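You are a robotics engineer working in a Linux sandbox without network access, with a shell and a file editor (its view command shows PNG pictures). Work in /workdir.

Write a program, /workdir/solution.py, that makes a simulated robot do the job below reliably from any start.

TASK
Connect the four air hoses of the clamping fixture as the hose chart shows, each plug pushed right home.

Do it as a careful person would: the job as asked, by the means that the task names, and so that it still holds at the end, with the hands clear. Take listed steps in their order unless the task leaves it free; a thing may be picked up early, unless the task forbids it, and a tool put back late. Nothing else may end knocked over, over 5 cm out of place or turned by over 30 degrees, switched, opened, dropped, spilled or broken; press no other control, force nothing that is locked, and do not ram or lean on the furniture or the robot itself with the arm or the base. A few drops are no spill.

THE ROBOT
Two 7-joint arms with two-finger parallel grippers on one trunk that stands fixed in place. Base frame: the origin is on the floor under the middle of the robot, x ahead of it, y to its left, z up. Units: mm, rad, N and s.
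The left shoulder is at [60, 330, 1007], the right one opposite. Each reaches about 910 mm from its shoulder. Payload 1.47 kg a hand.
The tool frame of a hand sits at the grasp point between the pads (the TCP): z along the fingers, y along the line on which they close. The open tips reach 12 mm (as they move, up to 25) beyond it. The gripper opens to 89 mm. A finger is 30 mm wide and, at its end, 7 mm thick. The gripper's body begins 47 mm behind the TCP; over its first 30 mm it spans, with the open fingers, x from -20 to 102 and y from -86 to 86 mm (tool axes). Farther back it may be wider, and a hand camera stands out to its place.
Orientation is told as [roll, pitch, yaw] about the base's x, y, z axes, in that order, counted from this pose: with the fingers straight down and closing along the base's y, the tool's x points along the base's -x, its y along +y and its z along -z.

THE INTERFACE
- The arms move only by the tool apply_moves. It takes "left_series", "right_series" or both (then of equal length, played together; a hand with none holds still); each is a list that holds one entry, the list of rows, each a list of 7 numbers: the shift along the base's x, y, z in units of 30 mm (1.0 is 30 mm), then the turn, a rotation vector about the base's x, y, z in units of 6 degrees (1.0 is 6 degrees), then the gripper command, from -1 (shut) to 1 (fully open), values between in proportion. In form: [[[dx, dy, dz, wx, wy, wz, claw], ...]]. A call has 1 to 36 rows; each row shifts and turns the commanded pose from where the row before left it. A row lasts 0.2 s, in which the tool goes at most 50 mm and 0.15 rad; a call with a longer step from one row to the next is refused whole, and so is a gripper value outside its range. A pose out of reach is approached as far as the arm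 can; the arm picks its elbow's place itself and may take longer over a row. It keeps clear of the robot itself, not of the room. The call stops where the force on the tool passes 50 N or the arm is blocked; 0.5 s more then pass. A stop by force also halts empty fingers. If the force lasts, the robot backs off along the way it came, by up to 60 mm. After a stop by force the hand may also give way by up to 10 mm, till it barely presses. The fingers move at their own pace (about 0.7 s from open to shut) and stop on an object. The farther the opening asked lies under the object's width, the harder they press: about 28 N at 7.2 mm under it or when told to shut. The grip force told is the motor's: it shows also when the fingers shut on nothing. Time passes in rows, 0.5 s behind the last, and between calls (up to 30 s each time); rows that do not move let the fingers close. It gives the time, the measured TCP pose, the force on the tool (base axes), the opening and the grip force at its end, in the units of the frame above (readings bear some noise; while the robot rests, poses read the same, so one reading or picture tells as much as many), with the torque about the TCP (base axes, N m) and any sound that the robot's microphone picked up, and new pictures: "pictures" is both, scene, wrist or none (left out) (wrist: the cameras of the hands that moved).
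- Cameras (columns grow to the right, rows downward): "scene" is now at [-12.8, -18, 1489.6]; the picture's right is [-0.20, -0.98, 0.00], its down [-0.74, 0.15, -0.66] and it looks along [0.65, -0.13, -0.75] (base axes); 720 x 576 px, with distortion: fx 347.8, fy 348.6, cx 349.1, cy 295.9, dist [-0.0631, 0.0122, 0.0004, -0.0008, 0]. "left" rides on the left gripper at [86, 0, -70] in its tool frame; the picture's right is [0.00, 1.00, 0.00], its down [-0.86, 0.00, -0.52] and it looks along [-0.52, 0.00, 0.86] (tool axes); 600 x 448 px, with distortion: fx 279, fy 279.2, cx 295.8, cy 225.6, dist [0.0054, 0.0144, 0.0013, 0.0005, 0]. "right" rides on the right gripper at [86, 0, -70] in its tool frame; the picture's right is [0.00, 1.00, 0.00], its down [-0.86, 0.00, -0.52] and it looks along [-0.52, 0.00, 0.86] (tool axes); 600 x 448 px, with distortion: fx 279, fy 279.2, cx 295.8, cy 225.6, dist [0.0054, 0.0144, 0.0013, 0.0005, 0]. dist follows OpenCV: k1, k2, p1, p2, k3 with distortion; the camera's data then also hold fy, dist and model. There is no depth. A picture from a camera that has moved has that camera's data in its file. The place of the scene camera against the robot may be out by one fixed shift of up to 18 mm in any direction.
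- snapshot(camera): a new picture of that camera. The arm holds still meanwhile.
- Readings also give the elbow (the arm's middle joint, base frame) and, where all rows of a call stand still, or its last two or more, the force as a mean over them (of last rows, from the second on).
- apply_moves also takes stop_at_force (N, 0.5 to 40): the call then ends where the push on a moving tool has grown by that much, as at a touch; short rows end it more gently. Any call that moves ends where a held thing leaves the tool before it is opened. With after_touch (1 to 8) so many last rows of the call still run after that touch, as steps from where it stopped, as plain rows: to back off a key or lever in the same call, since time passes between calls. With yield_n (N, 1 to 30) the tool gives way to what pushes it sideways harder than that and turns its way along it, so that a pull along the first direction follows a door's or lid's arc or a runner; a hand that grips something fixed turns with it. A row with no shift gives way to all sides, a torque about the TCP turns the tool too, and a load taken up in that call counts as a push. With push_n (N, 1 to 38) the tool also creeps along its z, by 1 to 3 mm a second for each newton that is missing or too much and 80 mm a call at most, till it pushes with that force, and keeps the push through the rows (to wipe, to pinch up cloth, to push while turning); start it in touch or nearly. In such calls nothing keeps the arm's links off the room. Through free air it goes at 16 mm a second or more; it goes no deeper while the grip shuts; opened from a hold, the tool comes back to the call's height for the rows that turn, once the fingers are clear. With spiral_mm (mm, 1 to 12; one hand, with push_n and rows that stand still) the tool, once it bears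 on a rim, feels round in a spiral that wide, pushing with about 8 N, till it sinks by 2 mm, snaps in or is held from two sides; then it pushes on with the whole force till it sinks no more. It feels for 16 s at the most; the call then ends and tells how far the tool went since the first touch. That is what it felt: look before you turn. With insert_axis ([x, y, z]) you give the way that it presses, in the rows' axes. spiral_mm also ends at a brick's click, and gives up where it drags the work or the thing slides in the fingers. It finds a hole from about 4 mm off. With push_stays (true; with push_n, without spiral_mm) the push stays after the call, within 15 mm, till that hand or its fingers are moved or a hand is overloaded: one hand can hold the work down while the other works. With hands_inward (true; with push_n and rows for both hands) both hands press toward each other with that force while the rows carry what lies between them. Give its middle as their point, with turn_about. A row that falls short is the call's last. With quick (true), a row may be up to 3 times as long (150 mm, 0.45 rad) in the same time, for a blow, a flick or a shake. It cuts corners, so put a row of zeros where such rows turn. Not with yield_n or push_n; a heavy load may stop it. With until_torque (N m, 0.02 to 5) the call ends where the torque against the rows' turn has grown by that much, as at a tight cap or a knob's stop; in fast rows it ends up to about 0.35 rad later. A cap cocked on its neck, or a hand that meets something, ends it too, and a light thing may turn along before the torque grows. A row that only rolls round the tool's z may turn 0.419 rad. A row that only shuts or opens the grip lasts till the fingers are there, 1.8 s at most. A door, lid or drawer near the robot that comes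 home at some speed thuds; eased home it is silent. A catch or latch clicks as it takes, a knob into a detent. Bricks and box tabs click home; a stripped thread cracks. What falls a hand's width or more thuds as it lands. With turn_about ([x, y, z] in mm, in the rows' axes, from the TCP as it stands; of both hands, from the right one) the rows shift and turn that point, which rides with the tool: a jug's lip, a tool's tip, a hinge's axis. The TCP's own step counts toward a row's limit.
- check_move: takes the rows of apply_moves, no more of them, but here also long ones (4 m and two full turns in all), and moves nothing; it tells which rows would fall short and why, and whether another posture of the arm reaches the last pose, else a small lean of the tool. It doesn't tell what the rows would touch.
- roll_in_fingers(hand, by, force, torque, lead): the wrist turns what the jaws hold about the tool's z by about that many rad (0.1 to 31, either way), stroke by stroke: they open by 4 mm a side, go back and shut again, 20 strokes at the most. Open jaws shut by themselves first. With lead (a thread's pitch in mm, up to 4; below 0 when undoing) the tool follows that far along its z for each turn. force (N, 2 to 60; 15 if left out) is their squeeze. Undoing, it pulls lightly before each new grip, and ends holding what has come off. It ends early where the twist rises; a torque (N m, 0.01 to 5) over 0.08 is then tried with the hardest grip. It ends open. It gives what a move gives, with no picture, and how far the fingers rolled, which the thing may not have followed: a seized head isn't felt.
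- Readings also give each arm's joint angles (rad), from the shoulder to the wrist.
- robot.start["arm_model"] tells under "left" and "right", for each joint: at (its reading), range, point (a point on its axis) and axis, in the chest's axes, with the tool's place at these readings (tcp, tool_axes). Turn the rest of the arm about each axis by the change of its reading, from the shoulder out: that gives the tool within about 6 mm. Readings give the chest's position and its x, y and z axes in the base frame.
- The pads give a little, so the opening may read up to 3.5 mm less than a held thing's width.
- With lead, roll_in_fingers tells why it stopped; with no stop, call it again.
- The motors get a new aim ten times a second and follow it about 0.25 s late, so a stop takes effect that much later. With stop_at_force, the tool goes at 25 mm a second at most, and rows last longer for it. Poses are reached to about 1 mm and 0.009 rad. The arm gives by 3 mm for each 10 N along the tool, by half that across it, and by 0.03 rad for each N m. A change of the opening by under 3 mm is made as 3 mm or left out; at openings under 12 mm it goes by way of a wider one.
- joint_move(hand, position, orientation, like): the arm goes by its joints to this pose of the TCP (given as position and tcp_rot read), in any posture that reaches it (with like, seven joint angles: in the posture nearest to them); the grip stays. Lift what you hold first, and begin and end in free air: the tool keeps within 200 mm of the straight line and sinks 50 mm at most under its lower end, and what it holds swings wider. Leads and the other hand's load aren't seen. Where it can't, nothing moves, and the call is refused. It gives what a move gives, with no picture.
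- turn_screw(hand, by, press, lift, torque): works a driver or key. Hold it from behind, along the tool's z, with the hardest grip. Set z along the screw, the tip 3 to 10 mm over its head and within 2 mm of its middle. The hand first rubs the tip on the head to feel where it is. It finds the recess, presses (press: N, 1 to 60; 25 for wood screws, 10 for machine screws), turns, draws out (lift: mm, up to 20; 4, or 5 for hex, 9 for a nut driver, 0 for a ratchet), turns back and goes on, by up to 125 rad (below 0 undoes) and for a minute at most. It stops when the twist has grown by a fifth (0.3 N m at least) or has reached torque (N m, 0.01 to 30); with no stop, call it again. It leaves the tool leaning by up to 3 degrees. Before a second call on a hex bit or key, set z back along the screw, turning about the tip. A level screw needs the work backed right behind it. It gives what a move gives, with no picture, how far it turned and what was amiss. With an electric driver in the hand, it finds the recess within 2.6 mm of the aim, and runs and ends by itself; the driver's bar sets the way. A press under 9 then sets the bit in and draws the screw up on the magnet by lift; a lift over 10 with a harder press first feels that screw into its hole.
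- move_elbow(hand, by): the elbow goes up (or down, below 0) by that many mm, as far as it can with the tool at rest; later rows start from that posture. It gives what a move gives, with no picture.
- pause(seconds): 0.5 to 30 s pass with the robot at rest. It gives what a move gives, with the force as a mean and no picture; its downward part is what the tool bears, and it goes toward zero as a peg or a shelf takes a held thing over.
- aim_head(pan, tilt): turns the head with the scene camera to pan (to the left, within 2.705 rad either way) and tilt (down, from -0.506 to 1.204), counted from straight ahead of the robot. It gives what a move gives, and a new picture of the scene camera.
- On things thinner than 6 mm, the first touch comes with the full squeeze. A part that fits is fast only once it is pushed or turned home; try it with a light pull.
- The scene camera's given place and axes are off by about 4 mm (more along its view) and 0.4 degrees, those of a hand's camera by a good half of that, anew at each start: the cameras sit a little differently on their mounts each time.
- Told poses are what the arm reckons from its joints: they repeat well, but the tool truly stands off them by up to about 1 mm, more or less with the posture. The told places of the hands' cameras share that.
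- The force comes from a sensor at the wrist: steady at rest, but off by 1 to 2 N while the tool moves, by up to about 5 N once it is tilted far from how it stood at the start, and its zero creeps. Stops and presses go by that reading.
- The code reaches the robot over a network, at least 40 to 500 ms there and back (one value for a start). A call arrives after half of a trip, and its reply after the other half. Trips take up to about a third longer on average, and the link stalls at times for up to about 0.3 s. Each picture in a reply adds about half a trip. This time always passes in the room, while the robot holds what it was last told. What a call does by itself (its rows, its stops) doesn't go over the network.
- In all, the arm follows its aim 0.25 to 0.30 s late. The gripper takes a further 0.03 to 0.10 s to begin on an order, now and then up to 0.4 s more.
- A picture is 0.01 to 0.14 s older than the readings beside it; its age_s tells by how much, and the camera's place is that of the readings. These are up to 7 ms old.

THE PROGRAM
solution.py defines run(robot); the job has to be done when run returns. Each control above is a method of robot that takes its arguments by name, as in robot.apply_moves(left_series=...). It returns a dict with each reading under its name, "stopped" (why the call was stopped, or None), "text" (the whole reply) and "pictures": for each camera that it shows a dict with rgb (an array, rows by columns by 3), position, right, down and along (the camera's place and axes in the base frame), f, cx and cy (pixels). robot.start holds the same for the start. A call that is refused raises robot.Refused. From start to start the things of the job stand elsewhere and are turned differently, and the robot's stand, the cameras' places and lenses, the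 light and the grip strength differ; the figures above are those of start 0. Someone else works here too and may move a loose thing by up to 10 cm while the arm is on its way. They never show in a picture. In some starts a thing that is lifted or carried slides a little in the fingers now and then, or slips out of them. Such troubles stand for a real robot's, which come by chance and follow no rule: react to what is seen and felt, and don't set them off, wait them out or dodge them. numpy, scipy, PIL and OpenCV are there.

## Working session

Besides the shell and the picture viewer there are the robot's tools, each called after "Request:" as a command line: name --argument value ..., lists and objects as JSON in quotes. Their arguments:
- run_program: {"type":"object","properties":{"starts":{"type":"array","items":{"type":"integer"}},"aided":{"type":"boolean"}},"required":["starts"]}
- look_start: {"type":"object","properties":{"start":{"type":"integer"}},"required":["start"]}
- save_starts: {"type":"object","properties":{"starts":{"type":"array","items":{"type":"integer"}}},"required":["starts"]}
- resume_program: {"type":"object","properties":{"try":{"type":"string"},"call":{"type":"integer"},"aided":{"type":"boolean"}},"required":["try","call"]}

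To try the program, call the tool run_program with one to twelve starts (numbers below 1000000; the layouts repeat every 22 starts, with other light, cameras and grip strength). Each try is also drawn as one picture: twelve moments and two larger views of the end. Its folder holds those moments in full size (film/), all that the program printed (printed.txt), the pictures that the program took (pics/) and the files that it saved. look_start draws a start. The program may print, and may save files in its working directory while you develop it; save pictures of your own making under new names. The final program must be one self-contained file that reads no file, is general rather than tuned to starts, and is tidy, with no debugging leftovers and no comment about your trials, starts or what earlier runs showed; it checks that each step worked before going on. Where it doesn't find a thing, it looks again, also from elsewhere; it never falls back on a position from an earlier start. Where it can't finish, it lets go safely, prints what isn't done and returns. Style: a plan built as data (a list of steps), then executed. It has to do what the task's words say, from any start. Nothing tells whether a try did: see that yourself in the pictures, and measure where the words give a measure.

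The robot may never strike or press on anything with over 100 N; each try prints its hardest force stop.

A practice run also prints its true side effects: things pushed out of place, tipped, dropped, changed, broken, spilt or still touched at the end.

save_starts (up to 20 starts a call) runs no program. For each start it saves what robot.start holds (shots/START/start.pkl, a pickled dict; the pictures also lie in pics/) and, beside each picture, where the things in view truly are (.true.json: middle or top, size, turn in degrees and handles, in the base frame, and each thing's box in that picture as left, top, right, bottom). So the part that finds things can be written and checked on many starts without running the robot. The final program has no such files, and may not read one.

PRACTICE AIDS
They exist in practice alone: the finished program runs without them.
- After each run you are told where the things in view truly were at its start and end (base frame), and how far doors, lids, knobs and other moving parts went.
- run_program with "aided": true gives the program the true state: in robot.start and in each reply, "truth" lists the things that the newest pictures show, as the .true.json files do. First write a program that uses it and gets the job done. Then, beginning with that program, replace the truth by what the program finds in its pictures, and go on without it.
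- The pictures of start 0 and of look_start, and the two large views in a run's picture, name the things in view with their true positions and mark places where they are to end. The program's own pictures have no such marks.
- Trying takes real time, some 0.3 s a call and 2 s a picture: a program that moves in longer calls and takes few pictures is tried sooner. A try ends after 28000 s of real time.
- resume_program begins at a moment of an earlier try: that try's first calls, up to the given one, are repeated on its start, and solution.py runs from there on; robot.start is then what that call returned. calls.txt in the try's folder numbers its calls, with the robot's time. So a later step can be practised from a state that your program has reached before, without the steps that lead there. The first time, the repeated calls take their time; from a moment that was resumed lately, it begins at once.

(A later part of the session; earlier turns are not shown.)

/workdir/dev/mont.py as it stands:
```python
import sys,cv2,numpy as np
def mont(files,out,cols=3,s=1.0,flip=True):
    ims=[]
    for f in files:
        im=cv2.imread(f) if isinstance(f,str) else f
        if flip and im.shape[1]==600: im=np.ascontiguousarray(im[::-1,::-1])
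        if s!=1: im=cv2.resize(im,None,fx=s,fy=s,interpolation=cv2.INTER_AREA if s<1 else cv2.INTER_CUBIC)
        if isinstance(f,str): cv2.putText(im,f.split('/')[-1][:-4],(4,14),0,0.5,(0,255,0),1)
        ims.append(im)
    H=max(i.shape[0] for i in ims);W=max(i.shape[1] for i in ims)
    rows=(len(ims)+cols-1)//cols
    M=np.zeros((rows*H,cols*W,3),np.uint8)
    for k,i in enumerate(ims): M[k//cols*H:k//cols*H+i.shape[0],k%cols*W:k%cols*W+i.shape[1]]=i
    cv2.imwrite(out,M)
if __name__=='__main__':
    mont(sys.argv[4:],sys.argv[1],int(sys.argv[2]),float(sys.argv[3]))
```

```bash
cd /workdir && sed -n 260,480p src/m_job.py; cat src/z_run.py
```

```text
        hand.set_gap(gap)
        hand.go(shifted(pose, HOVER * UP))
        self.touch_down(hand, pose)
        hand.set_gap(0)
        if not hand.holding:
            raise Setback("the fingers missed the hose")
        self.carry(hand, shifted(pose, 35 * UP), shifted(pose + change, 35 * UP))
        hand.move(shifted(pose + change, 3 * UP), stride=4, stop_at_force=4)
        hand.set_gap(18)
        self.lift_off(hand)

    def rake(self, plug):
        """Draws a hose away from the fixture with the tips of the shut fingers."""
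        fixture = self.fixture
        depths, sides, _ = fixture.local(plug.hose).T
        taken = [PORTS[p.port] for p in self.plugs if p.port]
        places = [i for i in self.lying_part(plug) if depths[i - 2:i + 3].max() < -28
                  and all(abs(sides[i] - side) > 40 for side in taken)]
        if not places:
            raise Setback("no room behind the hose for the fingers")
        i = min(places, key=lambda i: HOSE_STEP * i + 10 * max(depths[i - 2:i + 3].max() + 38, 0))
        depth = min(depths[i - 2:i + 3].max() + 12, -26)
        start = low_pose(fixture.over_table(depth, sides[i]), fixture.heading, RAKE_LEAN)
        pull = np.clip(fixture.local(plug.centre)[0] + 125, 50, 110)
        hand = self.choose_hand(start)
        if hand is None:
            raise Setback("the hose is out of reach")
        say("rake", hand.name, i, depths[i], sides[i], pull)  #DBG
        hand.set_gap(0)
        hand.go(shifted(start, HOVER * UP))
        self.touch_down(hand, start, slack=8)
        hand.move(shifted(hand.pose, -pull * fixture.inward), stride=5, stop_at_force=12)
        hand.move(shifted(hand.pose, 8 * fixture.inward + 15 * UP), stride=6, stop_at_force=12)
        self.lift_off(hand)

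    def make_free(self, plug):
        """Moves a plug that can't be gripped as it lies; the step then starts anew."""
        others, near = self.surroundings(plug), self.near_fixture(plug)
        hold = self.find_hold(plug, others)
        if near and (hold is None or hold[0] > 14):
            self.rake(plug)
        elif hold:
            self.drag(plug, hold, others)
        else:
            raise Setback("the hose offers no hold")
        raise Setback("the plug had to be " + ("drawn from the fixture" if near else "laid free"))

    def clear_front(self, attempt, port):
        """Gets the plug for a port away from the fixture, before other hoses hang over it."""
        plug = self.plug_for(port)
        if not plug.port and self.near_fixture(plug):
            self.make_free(plug)

    def pick(self, hand, plug):
        """Grips a plug by its sleeve, after a look from straight above."""
        hand.go(hand.facing(shifted(self.grip_pose(plug), HOVER * UP - 38 * ahead(plug.heading)))[0])
        seen = TableView(hand.look(), self.fixture).fit_plug(plug.colour, plug.centre, plug.heading)
        note_pick(self, plug, seen, self.finger_room(seen))  #DBG
        if (seen.match < 0.65 or np.linalg.norm(seen.centre - plug.centre) > 13
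                or abs(wrap(seen.heading - plug.heading)) > 25):
            raise Setback("the plug is no longer where it was seen")
        if not self.lies_free(seen):
            self.make_free(plug)
        pose = hand.facing(self.grip_pose(seen))[0]
        hand.set_gap(np.clip(2 * (self.finger_room(seen) - FINGER_TIP - 1), 20, 28))
        hand.go(shifted(pose, HOVER * UP))
        self.touch_down(hand, pose)
        hand.set_gap(0)
        say("grip", hand.gap)  #DBG
        if not 13 < hand.gap < 18.5:
            raise Setback("the fingers did not close on the plug")

    # ---- plugging in

    def port_pose(self, port, stand_off):
        """The pose that holds a gripped plug's tip so far in front of a port."""
        fixture = self.fixture
        corner = (fixture.port(port) - (stand_off + PLUG_TIP - GRIP_CORNER) * fixture.inward
                  - PLUG_RADIUS * UP)
        return low_pose(corner, fixture.heading, LEAN)

    def find_mouth(self, picture, port):
        fixture = self.fixture

        def score(x):
            place = fixture.port(port) + x[0] * fixture.inward + x[1] * fixture.left
            return port_likeness(picture, place, fixture.heading, 0.5)

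        guess = max(product(span(-8, 8, 1), span(-8, 8, 2)), key=score)
        (depth, side), match = climb(score, guess, [1, 1])
        say("mouth", port, depth, side, match)  #DBG
        if match < 0.55:
            raise Setback(f"port {port} is not in view")
        return fixture.port(port) + depth * fixture.inward + side * fixture.left

    def aim(self, hand, colour, port):
        """Looks at plug and port together; gives the pose that sets the tip on the mouth."""
        fixture, picture = self.fixture, hand.look()
        self.mouths[port] = self.find_mouth(picture, port)
        corner = hand.position - low_pose(np.zeros(3), *hand.pose[3:5])[:3]
        expected = corner - GRIP_CORNER * fixture.inward + PLUG_RADIUS * UP
        held, match = TableView(picture, fixture).fit_held_plug(colour, expected, fixture.heading)
        slide, side, _ = fixture.axes @ (held - expected)
        note_held(self, hand, held, match, slide, side)  #DBG
        if match < 0.6 or not -7 < slide < 9 or abs(side) > 3:
            raise Setback("the plug has shifted in the fingers")
        shift = self.mouths[port] - held - PLUG_TIP * fixture.inward
        return shifted(hand.pose, [shift[0], shift[1], 0])

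    def press(self, hand, unloaded, depth, deepest):
        """Pushes till the plug snaps home, and steers against the arm's giving way."""
        axes, start, held = self.fixture.axes, hand.position, attitude(*hand.pose[3:])
        lead, steer, twist, twisted = np.zeros((4, 3))
        for _ in range(40):
            step = 2 * (lead / lead[0] if lead[0] > 3 else np.array([1.0, 0, 0])) + steer
            before = hand.position
            hand.play([hand.row(step @ axes / 2, twist / 2)] * 2 + [hand.row()] * 2)
            lead, twisted = lead + step - axes @ (hand.position - before), twisted + twist
            force = axes @ (hand.force - unloaded)
            steer = np.clip(force * [0, 0.5, 0.5], -3, 3)
            twist = Rotation.from_matrix(held @ attitude(*hand.pose[3:]).T).as_rotvec(degrees=True)
            reached = depth + (hand.position - start) @ axes[0]
            note_press(self, reached, force, lead, hand)  #DBG
            if (hand.snapped or hand.stopped or reached > deepest
                    or -force[0] > (HOME_FORCE if reached > PAST_RIM else RIM_FORCE)):
                break
        if not hand.stopped:
            hand.play([hand.row(-lead @ axes / 4, -twisted / 4)] * 4)
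        return reached

    def insert(self, hand, at_mouth):
        """Feels for the bore, round the aim if the tip meets the rim, and pushes the plug in."""
        inward, left = self.fixture.inward, self.fixture.left

        def depth():
            return (hand.position - at_mouth[:3]) @ inward

        for side, rise in BORE_SEARCH:
            line = shifted(at_mouth, side * left + rise * UP)
            hand.move(shifted(hand.pose, -max(depth() + 5, 0) * inward), shifted(line, -5 * inward), stride=8)
            hand.go(shifted(line, -4 * inward))
            hand.settle()
            if hand.gap < 13:
                raise Setback("the plug slipped out of the fingers")
            unloaded = hand.force
            hand.move(shifted(line, PLUG_ENTRY * inward), stride=1.2, stop_at_force=8)
            say("enter", side, rise, depth(), hand.force - unloaded, true_tip(self, hand))  #DBG
            reached = depth() if hand.snapped else self.press(hand, unloaded, depth(), PLUG_ENTRY + 5)
            if hand.snapped or reached > 6.5:
                return
            if reached > PAST_RIM:
                raise Setback("the plug jams in the mouth of the port")
        raise Setback("the plug does not find the bore")

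    def shortfall(self, hand, colour, port):
        """Lets go and looks from above how far the plug stands out of its home place."""
        fixture = self.fixture
        hand.set_gap(28)
        self.lift_off(hand)
        hand.go(shifted(self.port_pose(port, 30), 70 * UP))
        home = self.mouths.get(port, fixture.port(port)) - PLUG_SHOULDER * fixture.inward
        seen = TableView(hand.look(), fixture).fit_plug(colour, home, fixture.heading)
        short, side, _ = fixture.axes @ (home - seen.centre)
        say("short", short, side, seen.match, true_tip(self, hand, port))  #DBG
        if seen.match < 0.6 or abs(side) > 4 or short > 12:
            raise Setback(f"the plug did not stay in port {port}")
        return short, seen

    def push_from_behind(self, hand, plug, short):
        """Presses a plug home by the back of its sleeve, the fingers round the hose."""
        pose = low_pose(plug.point(PLUG_REAR - 34) - 18 * UP, self.fixture.heading, 12)
        hand.set_gap(26)
        hand.go(shifted(pose, 60 * UP))
        if not any(hand.move(pose, stride=5, stop_at_force=10) for _ in range(2)):
            raise Setback("the fingers don't get behind the plug")
        hand.set_gap(7)
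        hand.settle()
        self.press(hand, hand.force, PAST_RIM + 1, PAST_RIM + short + 13)

    def connect(self, attempt, port):
        """Puts the right plug into a port and sees that it is home."""
        plug = self.plug_for(port)
        if plug.port and port in self.home:
            return
        self.home.discard(port)
        deepest = self.port_pose(port, -PLUG_ENTRY - 25)
        if plug.port:
            hand = self.choose_hand(deepest)
            if hand is None:
                raise Setback(f"port {port} is out of reach")
            hand.snapped = False
        else:
            hand = self.lies_free(plug) and self.choose_hand(self.grip_pose(plug), deepest)
            if not hand:
                self.make_free(plug)
            self.pick(hand, plug)
            ready = self.port_pose(port, STAND_OFF)
            ready[2] = hand.position[2] + PORT_HEIGHT - PLUG_RADIUS
            self.carry(hand, shifted(hand.pose, 65 * UP), shifted(ready, 26 * UP), ready)
            hand.snapped = False
            self.insert(hand, self.aim(hand, plug.colour, port))
        self.plugs = None
        short, seen = self.shortfall(hand, plug.colour, port)
        if short > (3.0 if hand.snapped else 1.0):
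            self.push_from_behind(hand, seen, short)
            short, seen = self.shortfall(hand, plug.colour, port)
            if short > (3.0 if hand.snapped else 2.0):
                raise Setback(f"the plug in port {port} is not home")
        self.home.add(port)

    def unfinished(self):
        """The lines of the chart that the fixture doesn't show."""
        seated = {plug.port: plug for plug in self.survey() if plug.port in self.home}

        def done(first, second, colour):
            return all(name in seated and seated[name].colour == colour
                       and (seated[name].other is None or seated[name].other.port == partner)
                       for name, partner in ((first, second), (second, first)))

        return [line for line in self.chart if not done(*line)]


# ------------------------------------------------------------------ the plan

@dataclass(eq=False)
class Step:
    title: str
    action: Callable
    arguments: tuple = ()
    ready: Callable = None
    attempts: int = 4


def preparation(job):
    return [Step("find the fixture and read the chart", job.locate),
            *(Step(f"gauge the {hand.name} hand", job.gauge, (hand,)) for hand in job.hands)]


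def plan(job):
    """Stages of steps: the valve ends, out of the crowded middle, go first; short loops before long."""
    valves = sorted(job.chart, key=lambda line: -abs(PORTS[line[0]]))
    loops = sorted(job.chart, key=lambda line: abs(PORTS[line[0]] - PORTS[line[1]]))

    def plug_in(port, colour):
        return Step(f"{colour} plug into port {port}", job.connect, (port,), job.is_ready, 8)

    return [[Step(f"make room for plug {port}", job.clear_front, (port,)) for port, _, _ in valves],
            [plug_in(port, colour) for port, _, colour in valves],
            [plug_in(port, colour) for _, port, colour in loops]]


def carry_out(job, robot, steps):
    """Runs the steps, those first that are ready; tells whether all of them worked."""
    failures = {step: 0 for step in steps}
    complete = True
    while failures:
        step = next(iter(failures))
        try:
            if step.ready:
                step = min(failures, key=lambda s: failures[s] // 2 + 2 * (not s.ready(*s.arguments)))
            step.action(failures[step], *step.arguments)
            print(f"{step.title}: done")
            del failures[step]
        except (Setback, robot.Refused) as setback:
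            print(f"{step.title}: {setback}")
            job.let_go()
            failures[step] += 1
            if failures[step] == step.attempts:
                complete = False
                del failures[step]
    return complete


def run(robot):
    job = Job(robot)
    if not all(carry_out(job, robot, [step]) for step in preparation(job)):
        print("Not done: no hose is connected.")
        return
    for _ in range(1):
        for stage in plan(job):
            carry_out(job, robot, stage)
        unfinished = job.unfinished()
        if not unfinished:
            break
    job.park(*job.hands)
    for first, second, colour in unfinished:
        print(f"Not done: the {colour} hose from {first} to {second}.")
```

```bash
cd /workdir && cat dev/x_press.py; ls runs; ls dev; cat dev/lib.py dev/r21.py; cat runs/024*/dbg.txt | head -80
```

```text
def run(robot):
    hand=Hand(robot,'right'); hand.claw=2*7/OPEN-1
    job=Job.__new__(Job); job.fixture=Fixture(np.array([683,-70,786.8]),0.0)
    axes, start, held = job.fixture.axes, hand.position, attitude(*hand.pose[3:])
    lead, steer, twist, twisted = np.zeros((4, 3)); unloaded=hand.force; m0=np.array(robot.start['right_moment'])
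    force=np.zeros(3); k=0
    for n in range(46):
        limit=30 if k<8 else 35 if k<16 else 45
        step = np.clip((limit+force[0])*.6,0,2) * (lead / lead[0] if lead[0] > 3 else np.array([1.0, 0, 0])) + steer
        before = hand.position
        hand.play([hand.row(step @ axes / 2, twist / 2)] * 2 + [hand.row()] * 2)
        lead, twisted = lead + step - axes @ (hand.position - before), twisted + twist
        force = axes @ (hand.force - unloaded)
        aim=np.zeros(3)
        if -force[0]>26:
            aim=np.array([(0,0,-3),(0,0,-6),(0,4,-3),(0,0,0),(0,-4,-3),(0,0,-6),(0,0,0),(0,0,3)][k%8]); k+=1
        steer = np.clip((force-aim) * [0, 0.5, 0.5], -3, 3)
        twist = Rotation.from_matrix(held @ attitude(*hand.pose[3:]).T).as_rotvec(degrees=True)
        _bi.print(hand.position,force,(100*(np.array(robot.log[-1][2]['right_moment'])-m0)).round(),lead,true_tip(job,hand),'SNAP' if hand.snapped else '',hand.stopped or '')
        if hand.snapped or hand.stopped: break
002_start1
004_start0
005_start0
006_start0
007_start0
008_start0
009_start0
010_start0
011_start0
012_start0
013_start0
014_start0
015_start0
016_start0
017_start0
018_start0
019_start0
019_start12
019_start17
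020_start0
021_start0
022_start0
023_start0
023_start17
024_start17
base.py
base2.py
build.sh
cam.py
e1.py
exp.py
kin.py
layouts.py
lib.py
mont.py
r21.py
wrap.py
x_press.py
import glob,pickle,sys,types,numpy as np,cv2
sys.path.insert(0,'/workdir/dev')
from mont import mont
def source(): return ''.join(open(f).read() for f in sorted(glob.glob('/workdir/src/[a-y]_*.py')))
S=types.ModuleType('S'); sys.modules['S']=S
open('/workdir/tmp/_all.py','w').write(source())
S.say=lambda *a: None
exec(compile(source(),'/workdir/tmp/_all.py','exec'),S.__dict__)
def pk(f): return pickle.load(open(f,'rb'))
def P(f): return S.Picture(pk(f)['pic'])
import json,cam
def PP(f): return S.Picture(cam.load(f))
def bgr(a): return np.clip(np.nan_to_num(a),0,255).astype(np.uint8)[:,:,::-1].copy()
np.set_printoptions(suppress=True,precision=2,linewidth=160)
def draw(views,plugs,f,s=2.0):
    g=S.grid(f.middle-[0,0,43],f.inward,S.span(-330,40,s)[::-1],f.left,S.span(-540,540,s)[::-1])
    a,b=[v.picture.sample(v.picture.rgb,g) for v in (views[0],views[-1])]
    w=np.zeros(a.shape[:2],bool); w[:,:a.shape[1]//2]=True; w=(w&np.isfinite(a[...,0]))|~np.isfinite(b[...,0])
    im=bgr(np.where(w[...,None],a,b))
    def px(p): q=f.local(p); return (int(round((540-q[1])/s)),int(round((40-q[0])/s)))
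    for i,p in enumerate(plugs):
        if p.hose is not None and plugs.index(p.other)>i:
            cv2.polylines(im,[np.array([px(q) for q in p.hose])],False,[(0,0,255),(0,130,0),(255,0,255),(0,0,0),(255,255,255)][sum(1 for k,q in enumerate(plugs[:i]) if q.other is not None and plugs.index(q.other)>k)%5],1)
        cv2.arrowedLine(im,px(p.point(-22)),px(p.point(22)),(0,255,0) if p.other else (0,0,255),1,tipLength=.2)
        cv2.putText(im,'%s%d/%d'%(p.port+':' if p.port else '',p.match*100,getattr(p,'cost',-1)),px(p.centre+[-22,20,0]),0,.35,(255,255,255),1)
    return im
import sys,os,time; sys.path.insert(0,'dev')
from lib import *
D='runs/021_start0/'
L=pk(D+'log.pkl'); mid,hd,errs=pk(D+'fixture.pkl'); f=S.Fixture(mid,hd)
snaps=[i+1 for i,(n,kw,r) in enumerate(L) if n=='snapshot']
fs=sorted(x for x in glob.glob(D+'pics/*.png') if not os.path.basename(x).startswith('000'))
M=dict(zip(snaps,fs))
from scipy.spatial.transform import Rotation
def pic(k,fix=0):
    p=PP(M[k]); h='left' if 'left' in M[k] else 'right'; r=L[k-2][2]
    turn=Rotation.from_euler("xyz", r[h+"_tcp_rot"]) * Rotation.from_euler("z", np.pi)
    R=turn.as_matrix()@np.diag([1,-1,-1.]); p.position+=R@(errs[h=='right']+np.array([-1.2,0,-.9])*fix); return p,r,h
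def truth(k): return [t for t in L[k-1][2]['truth'] if 'plug' in t['name']]
```

```bash
cd /workdir && cat runs/023_start17/dbg.txt | grep -v "press " | cut -c1-230 | head -150
```

```text
  [3] Fixture(middle=array([681.2, -72.1, 784.3]), heading=np.float64(-0.05597595994994219))
find the fixture and read the chart: done
gauge the left hand: the left camera does not show its fingers
  [12] cam left [0.8 0.4 0.6] 0.82
  [15] touch 1.80
  [16] table 738.89
gauge the left hand: done
  [20] cam right [-0.8 -0.2 -0.6] 0.93
  [23] touch -0.50
  [24] table 738.39
gauge the right hand: done
  [28] survey b (-72,386,89):98-(-71,-53,-89):98 c2 | b (-177,-462,-96):97-(-130,-26,83):98 c2 | y (-172,-157,-85):90-(-203,280,93):92 c5 | y (-25,-429,-89):91-(-41,9,92):92 c5
  [32] drag right 6 24 [-73.    3.7 -44.2] [-12.5 -21.7   0.    0.    0.    0. ] [ 0.5  0.1 -0. ] 0.76049346
  [36] touch 7.61
  [37] touch 7.71
make room for plug 1: the fingers came down on something
  [46] survey b (-72,386,90):98-(-71,-53,-89):98 c2 | b (-178,-462,-96):97-(-130,-25,83):98 c2 | y (-173,-156,-86):90-(-203,280,93):93 c4 | y (-41,9,92):91-(-25,-429,-88):91 c4
make room for plug 1: done
  [48] rake right 4 -38.06 -33.91 83.79
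  [52] touch -0.04
make room for plug 4: the plug had to be drawn from the fixture
  [59] survey b (-125,-49,-94):90-(-72,386,88):98 c4 | b (-142,-25,89):91-(-180,-462,-96):97 c3 | y (-173,-157,-86):90-(-203,280,93):92 c5 | y (-25,-422,-83):91-(-109,10,90):90 c5
make room for plug 4: done
make room for plug 2: done
make room for plug 3: done
  [63] hover [-171.5 -161.4] -86.16 m 0.91 vs survey [4.1 1.2 0. ] room 32.17 true-seen [-1.3 -0.4  1.6] 90
  [67] touch 1.00
  [69] grip 16.10
  [71] mouth 2 0.78 3.07 0.89
  [71] held right slide 0.05 side 0.66 m 0.86 gap 16.10 true-seen [-0.4 -0.1  1.3] z 788.00 91
  [75] enter 0 0 5.96 [-1.  -0.6 -1. ] ([665.0, -47.0, 787.0], 90)
  [95] short 4.36 0.18 0.87 ([670.0, -48.0, 786.0], 93)
  [121] short 4.26 0.68 0.87 ([670.0, -49.0, 786.0], 93)
yellow plug into port 2: the plug in port 2 is not home
  [125] survey b (-72,386,88):98-(-125,-49,-93):90 c5 | b (-180,-461,-96):97-(-142,-25,89):91 c3 | y (-203,315,69):95-2:87 c6 | y (-25,-421,-82):91-(-109,11,90):90 c5
  [130] short 4.84 0.75 0.86 ([670.0, -49.0, 786.0], 93)
  [156] short 4.83 0.72 0.87 ([670.0, -49.0, 786.0], 93)
yellow plug into port 2: the plug in port 2 is not home
  [160] survey b (-72,386,88):98-(-125,-49,-93):91 c5 | b (-180,-461,-96):97-(-142,-25,88):91 c3 | y (-203,314,69):95-2:87 c6 | y (-25,-421,-82):92-(-110,10,91):89 c5
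  [165] short 4.13 0.73 0.86 ([670.0, -49.0, 786.0], 93)
  [190] short 4.10 0.84 0.87 ([671.0, -49.0, 786.0], 93)
yellow plug into port 2: the plug in port 2 is not home
  [194] survey b (-72,386,88):98-(-125,-49,-94):90 c5 | b (-142,-25,89):92-(-180,-461,-96):97 c3 | y (-203,314,69):95-2:87 c6 | y (-25,-421,-82):91-(-109,11,90):91 c5
  [199] short 4.64 0.84 0.87 ([671.0, -49.0, 786.0], 93)
  [225] short 3.73 0.65 0.86 ([671.0, -49.0, 786.0], 93)
yellow plug into port 2: the plug in port 2 is not home
  [229] survey b (-72,386,88):98-(-125,-49,-93):89 c5 | b (-142,-25,89):91-(-180,-461,-96):97 c3 | y (-203,315,69):95-2:87 c6 | y (-109,11,91):89-(-25,-421,-82):91 c6
  [233] drag right 16 22.57 [-121.8   68.4  -44.2] [-86.6 -50.    0.    0.    0.    0. ] [-1.   0.1 -0. ] 0.7587704
  [237] touch 0.71
blue plug into port 1: the plug had to be laid free
  [246] survey b (-95,320,63):98-(-203,-99,-89):97 c3 | b (-178,-462,-96):97-(-143,-25,83):98 c2 | y (-110,7,90):84-(-25,-422,-82):92 c5 | y (-263,-68,-72):75-2:88 c17
  [250] hover [-202.6 -102.7] -88.72 m 0.98 vs survey [3.1 1.2 0. ] room 43.70 true-seen [-1.5 -0.4  1.6] 90
  [254] touch 0.90
  [256] grip 16.10
  [258] mouth 1 1.13 3.13 0.89
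  [258] held right slide -0.11 side 0.16 m 0.95 gap 16.10 true-seen [ 0.1 -0.7 -0.2] z 787.00 90
  [262] enter 0 0 4.49 [-0.3  0.3  0.1] ([665.0, -4.0, 787.0], 90)
  [280] short 0.08 -0.18 0.96 ([675.0, -4.0, 787.0], 89)
blue plug into port 1: done
  [283] survey b (-94,332,55):98-1:97 c5 | b (-177,-462,-96):98-(-142,-24,83):98 c2 | y (-24,-422,-82):92-(-109,11,91):91 c5 | y 2:87-? c-1
  [286] survey b 1:95-(-94,331,55):98 c7 | b (-177,-463,-96):98-(-142,-23,83):98 c2 | y (-109,12,92):90-(-24,-422,-82):92 c6 | y 2:84-? c-1
  [289] survey b (-94,332,55):98-1:97 c5 | b (-177,-462,-96):97-(-143,-24,83):98 c2 | y (-24,-422,-82):91-(-109,10,89):92 c5 | y 2:88-? c-1
  [293] hover [-113.2    8.9] 91.47 m 0.93 vs survey [-1.7  4.   0. ] room 15.60 true-seen [-0.  -3.   1.6] 90
  [297] drag right 4 24 [-107.1  -36.3  -44.2] [ 12.5 -21.7   0.    0.    0.    0. ] [-2.  -0.2  0. ] 0.7547748
  [301] touch 1.01
yellow plug into port 4: the plug had to be laid free
  [310] survey b 1:93-(-94,331,55):98 c7 | b (-143,-23,83):98-(-178,-462,-96):98 c2 | y (-102,-8,97):88-(-17,-440,-72):94 c5 | y 2:82-? c-1
  [313] survey b 1:97-(-94,332,55):98 c5 | b (-143,-24,83):98-(-178,-462,-96):98 c1 | y (-102,-9,97):92-(-18,-440,-72):91 c4 | y 2:87-? c-1
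  [316] survey b 1:95-(-94,331,55):98 c6 | b (-178,-462,-95):98-(-143,-24,83):98 c2 | y (-102,-8,97):90-(-18,-440,-73):91 c5 | y 2:82-? c-1
  [320] hover [-105.5  -12.3] 96.87 m 0.92 vs survey [-3.2  3.4  0. ] room 23.61 true-seen [ 0.8 -3.4  1.6] 90
  [324] touch 0.80
  [326] grip 16.10
  [328] mouth 4 1.06 3.08 0.88
  [328] held right slide 2.29 side 0.81 m 0.89 gap 16.10 true-seen [-0.8 -0.9  0.3] z 787.00 90
  [332] enter 0 0 3.76 [ 0.2  0.3 -0.3] ([664.0, -136.0, 787.0], 90)
  [347] short -0.35 -0.20 0.91 ([674.0, -136.0, 787.0], 90)
yellow plug into port 4: done
  [350] survey b 1:97-(-94,332,55):98 c5 | b (-143,-25,83):98-(-178,-463,-96):97 c2 | y (-30,-415,-60):89-4:92 c5 | y 2:88-? c-1
  [353] survey b (-95,331,55):98-1:93 c7 | b (-143,-24,83):98-(-178,-462,-95):98 c2 | y (-30,-415,-60):94-4:78 c8 | y 2:82-? c-1
  [356] survey b (-94,332,55):98-1:97 c5 | b (-177,-462,-95):97-(-143,-25,83):98 c1 | y (-30,-415,-60):90-4:90 c6 | y 2:86-? c-1
  [360] hover [-146.8  -25.9] 83.38 m 0.99 vs survey [-1.2  3.5  0. ] room 99.00 true-seen [ 0.2 -2.6  1.6] 90
  [364] touch 0.80
  [366] grip 16.10
  [368] mouth 3 1.29 2.72 0.90
  [368] held right slide 1.36 side 0.60 m 0.96 gap 16.10 true-seen [-0.5 -0.9 -0.5] z 786.00 90
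  [372] enter 0 0 5.27 [-0.6  0.1 -1.6] ([665.0, -92.0, 786.0], 94)
  [389] short -0.35 -0.49 0.96 ([675.0, -92.0, 787.0], 90)
blue plug into port 3: done
  [392] survey b 1:95-(-94,331,55):98 c7 | b 3:92-(-184,-369,-94):98 c5 | y (-30,-415,-60):91-4:86 c7 | y 2:83-? c-1
  [395] survey b (-94,332,55):98-1:98 c5 | b 3:96-(-185,-370,-95):98 c4 | y (-30,-416,-60):88-4:92 c5 | y 2:88-? c-1
  [398] survey b 1:93-(-95,331,55):98 c7 | b (-184,-369,-94):97-3:89 c5 | y (-30,-415,-60):94-4:76 c9 | y 2:84-? c-1
  [403] short 3.98 1.15 0.87 ([671.0, -48.0, 786.0], 93)
  [427] short 3.72 1.23 0.88 ([671.0, -48.0, 786.0], 93)
yellow plug into port 2: the plug in port 2 is not home
  [431] survey b (-96,330,58):98-1:97 c5 | b 3:95-(-184,-369,-94):98 c3 | y (-30,-415,-60):90-4:90 c6 | y 2:86-? c-1
  [434] survey b (-96,330,58):98-1:95 c6 | b (-184,-369,-95):98-3:92 c4 | y 4:86-(-30,-415,-60):91 c7 | y 2:84-? c-1
  [437] survey b 1:98-(-96,331,58):98 c5 | b 3:96-(-184,-369,-95):98 c3 | y 4:92-(-30,-416,-60):88 c6 | y 2:88-? c-1
  [442] short 3.84 1.21 0.87 ([671.0, -48.0, 786.0], 93)
  [466] short 4.06 1.56 0.87 ([671.0, -49.0, 786.0], 93)
yellow plug into port 2: the plug in port 2 is not home
  [470] survey b 1:93-(-96,330,58):97 c7 | b (-184,-369,-94):98-3:89 c5 | y (-30,-415,-60):94-4:75 c9 | y 2:84-? c-1
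  [473] survey b (-96,331,58):98-1:97 c5 | b 3:95-(-184,-369,-95):98 c3 | y (-30,-416,-60):90-4:90 c6 | y 2:87-? c-1
  [476] survey b 1:95-(-96,330,58):98 c6 | b (-184,-369,-95):98-3:92 c5 | y (-30,-415,-60):91-4:86 c7 | y 2:83-? c-1
  [481] short 3.69 1.28 0.87 ([671.0, -49.0, 786.0], 93)
  [505] short 4.14 -0.22 0.88 ([671.0, -47.0, 786.0], 93)
yellow plug into port 2: the plug in port 2 is not home
  [509] survey b 1:97-(-97,330,59):98 c5 | b (-184,-369,-95):98-3:96 c3 | y (-30,-416,-60):88-4:91 c6 | y 2:89-? c-1
  [512] survey b (-97,330,59):98-1:93 c7 | b 3:89-(-184,-369,-95):98 c6 | y 4:75-(-30,-415,-60):94 c9 | y 2:82-? c-1
  [515] survey b (-96,330,58):98-1:97 c5 | b (-184,-369,-94):98-3:95 c3 | y (-30,-416,-60):90-4:90 c6 | y 2:87-? c-1
  [520] short 3.99 -0.44 0.88 ([671.0, -47.0, 786.0], 93)
  [524] STOPPED stopped in row 2 (right hand): the held thing left the tool; the commanded pose is now the measured one
  [545] short 3.90 -0.72 0.88 ([671.0, -47.0, 786.0], 93)
yellow plug into port 2: the plug in port 2 is not home
  [549] survey b 1:95-(-97,330,59):98 c6 | b 3:92-(-184,-369,-95):98 c4 | y (-30,-415,-60):91-4:85 c7 | y 2:84-? c-1
  [552] survey b (-97,331,59):98-1:97 c5 | b 3:96-(-184,-369,-94):98 c3 | y (-30,-416,-60):89-4:92 c5 | y 2:89-? c-1
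  [555] survey b (-97,330,59):97-1:93 c7 | b (-184,-369,-95):98-3:89 c5 | y (-30,-415,-60):94-4:74 c9 | y 2:83-? c-1
  [559] hover [-97.5 329.7] 59.15 m 0.99 vs survey [-0.5  0.2  0. ] room 99.00 true-seen [-0.1 -1.3  1.6] 90
  [563] touch 1.40
  [565] grip 15.70
  [566] carry stopped in row 14 (left hand): the held thing left the tool; the commanded pose is now the measured one 0.00 [ 0.3 -0.6  0.2]
blue plug into port B: the hose slipped out of the fingers
  [571] survey b 1:97-(-148,319,67):98 c5 | b 3:95-(-184,-369,-95):98 c3 | y 4:90-(-30,-416,-60):89 c6 | y 2:87-? c-1
  [574] survey b 1:95-(-149,319,67):98 c6 | b (-184,-369,-94):98-3:92 c4 | y (-30,-415,-60):90-4:86 c7 | y 2:83-? c-1
  [577] survey b (-148,319,67):98-1:97 c5 | b 3:96-(-184,-369,-95):98 c3 | y 4:92-(-30,-415,-60):89 c6 | y 2:89-? c-1
  [581] hover [-150.   318.6] 67.67 m 0.99 vs survey [-1.6  0.6  0. ] room 99.00 true-seen [-0.1 -1.7  1.6] 90
  [585] touch 1.40
  [587] grip 15.70
  [589] mouth B 2.95 2.01 0.75
  [589] held left slide -0.45 side -0.01 m 0.94 gap 15.70 true-seen [-0.6 -0.2 -0.1] z 787.00 90
  [593] enter 0 0 4.09 [-0.7 -0.  -0.8] ([665.0, 95.0, 787.0], 90)
  [607] short 1.82 -0.22 0.97 ([674.0, 95.0, 787.0], 90)
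blue plug into port B: done
  [610] survey b B:97-1:93 c8 | b (-184,-369,-94):98-3:88 c6 | y (-30,-415,-60):94-4:75 c8 | y 2:83-? c-1
  [613] survey b B:98-1:97 c6 | b (-184,-369,-95):98-3:95 c3 | y (-30,-416,-60):90-4:90 c6 | y 2:87-? c-1
  [616] survey b B:97-1:95 c8 | b (-184,-369,-94):98-3:92 c4 | y (-30,-415,-60):91-4:87 c6 | y 2:84-? c-1
  [620] hover [-184.6 -373.3] -95.01 m 0.99 vs survey [3.8 0.1 0. ] room 99.00 true-seen [-1.1 -0.3  1.6] 90
  [624] touch 0.80
  [626] grip 15.70
  [628] mouth C 1.34 3.94 0.84
  [628] held right slide -0.45 side 0.76 m 0.84 gap 15.70 true-seen [-0.1 -0.9  0.2] z 788.00 96
  [632] enter 0 0 1.32 [-0.4  0.  -0.1] ([661.0, -235.0, 787.0], 96)
  [641] enter 0 2.50 1.22 [-0.7 -0.1 -0.1] ([661.0, -235.0, 791.0], 98)
  [650] enter 0 -2.50 6.42 [-0.   0.8 -2.6] ([666.0, -235.0, 784.0], 98)
  [666] short 0.25 0.25 0.98 ([674.0, -235.0, 787.0], 89)
blue plug into port C: done
  [669] survey b B:98-1:97 c6 | b C:98-3:96 c4 | y (-30,-416,-60):89-4:93 c7 | y 2:89-? c-1
  [672] survey b 1:93-B:97 c8 | b 3:89-C:96 c6 | y (-29,-415,-60):94-4:75 c10 | y 2:83-? c-1
  [675] survey b B:98-1:97 c6 | b C:98-3:95 c4 | y 4:91-(-30,-416,-60):89 c7 | y 2:87-? c-1
  [679] drag right 10 24 [ -71.1 -347.7  -44.2] [-12.5  21.7   0.  -30.    0.    0. ] [ 0.4  0.2 -0. ] 0.77642465
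  [683] touch 0.91
```

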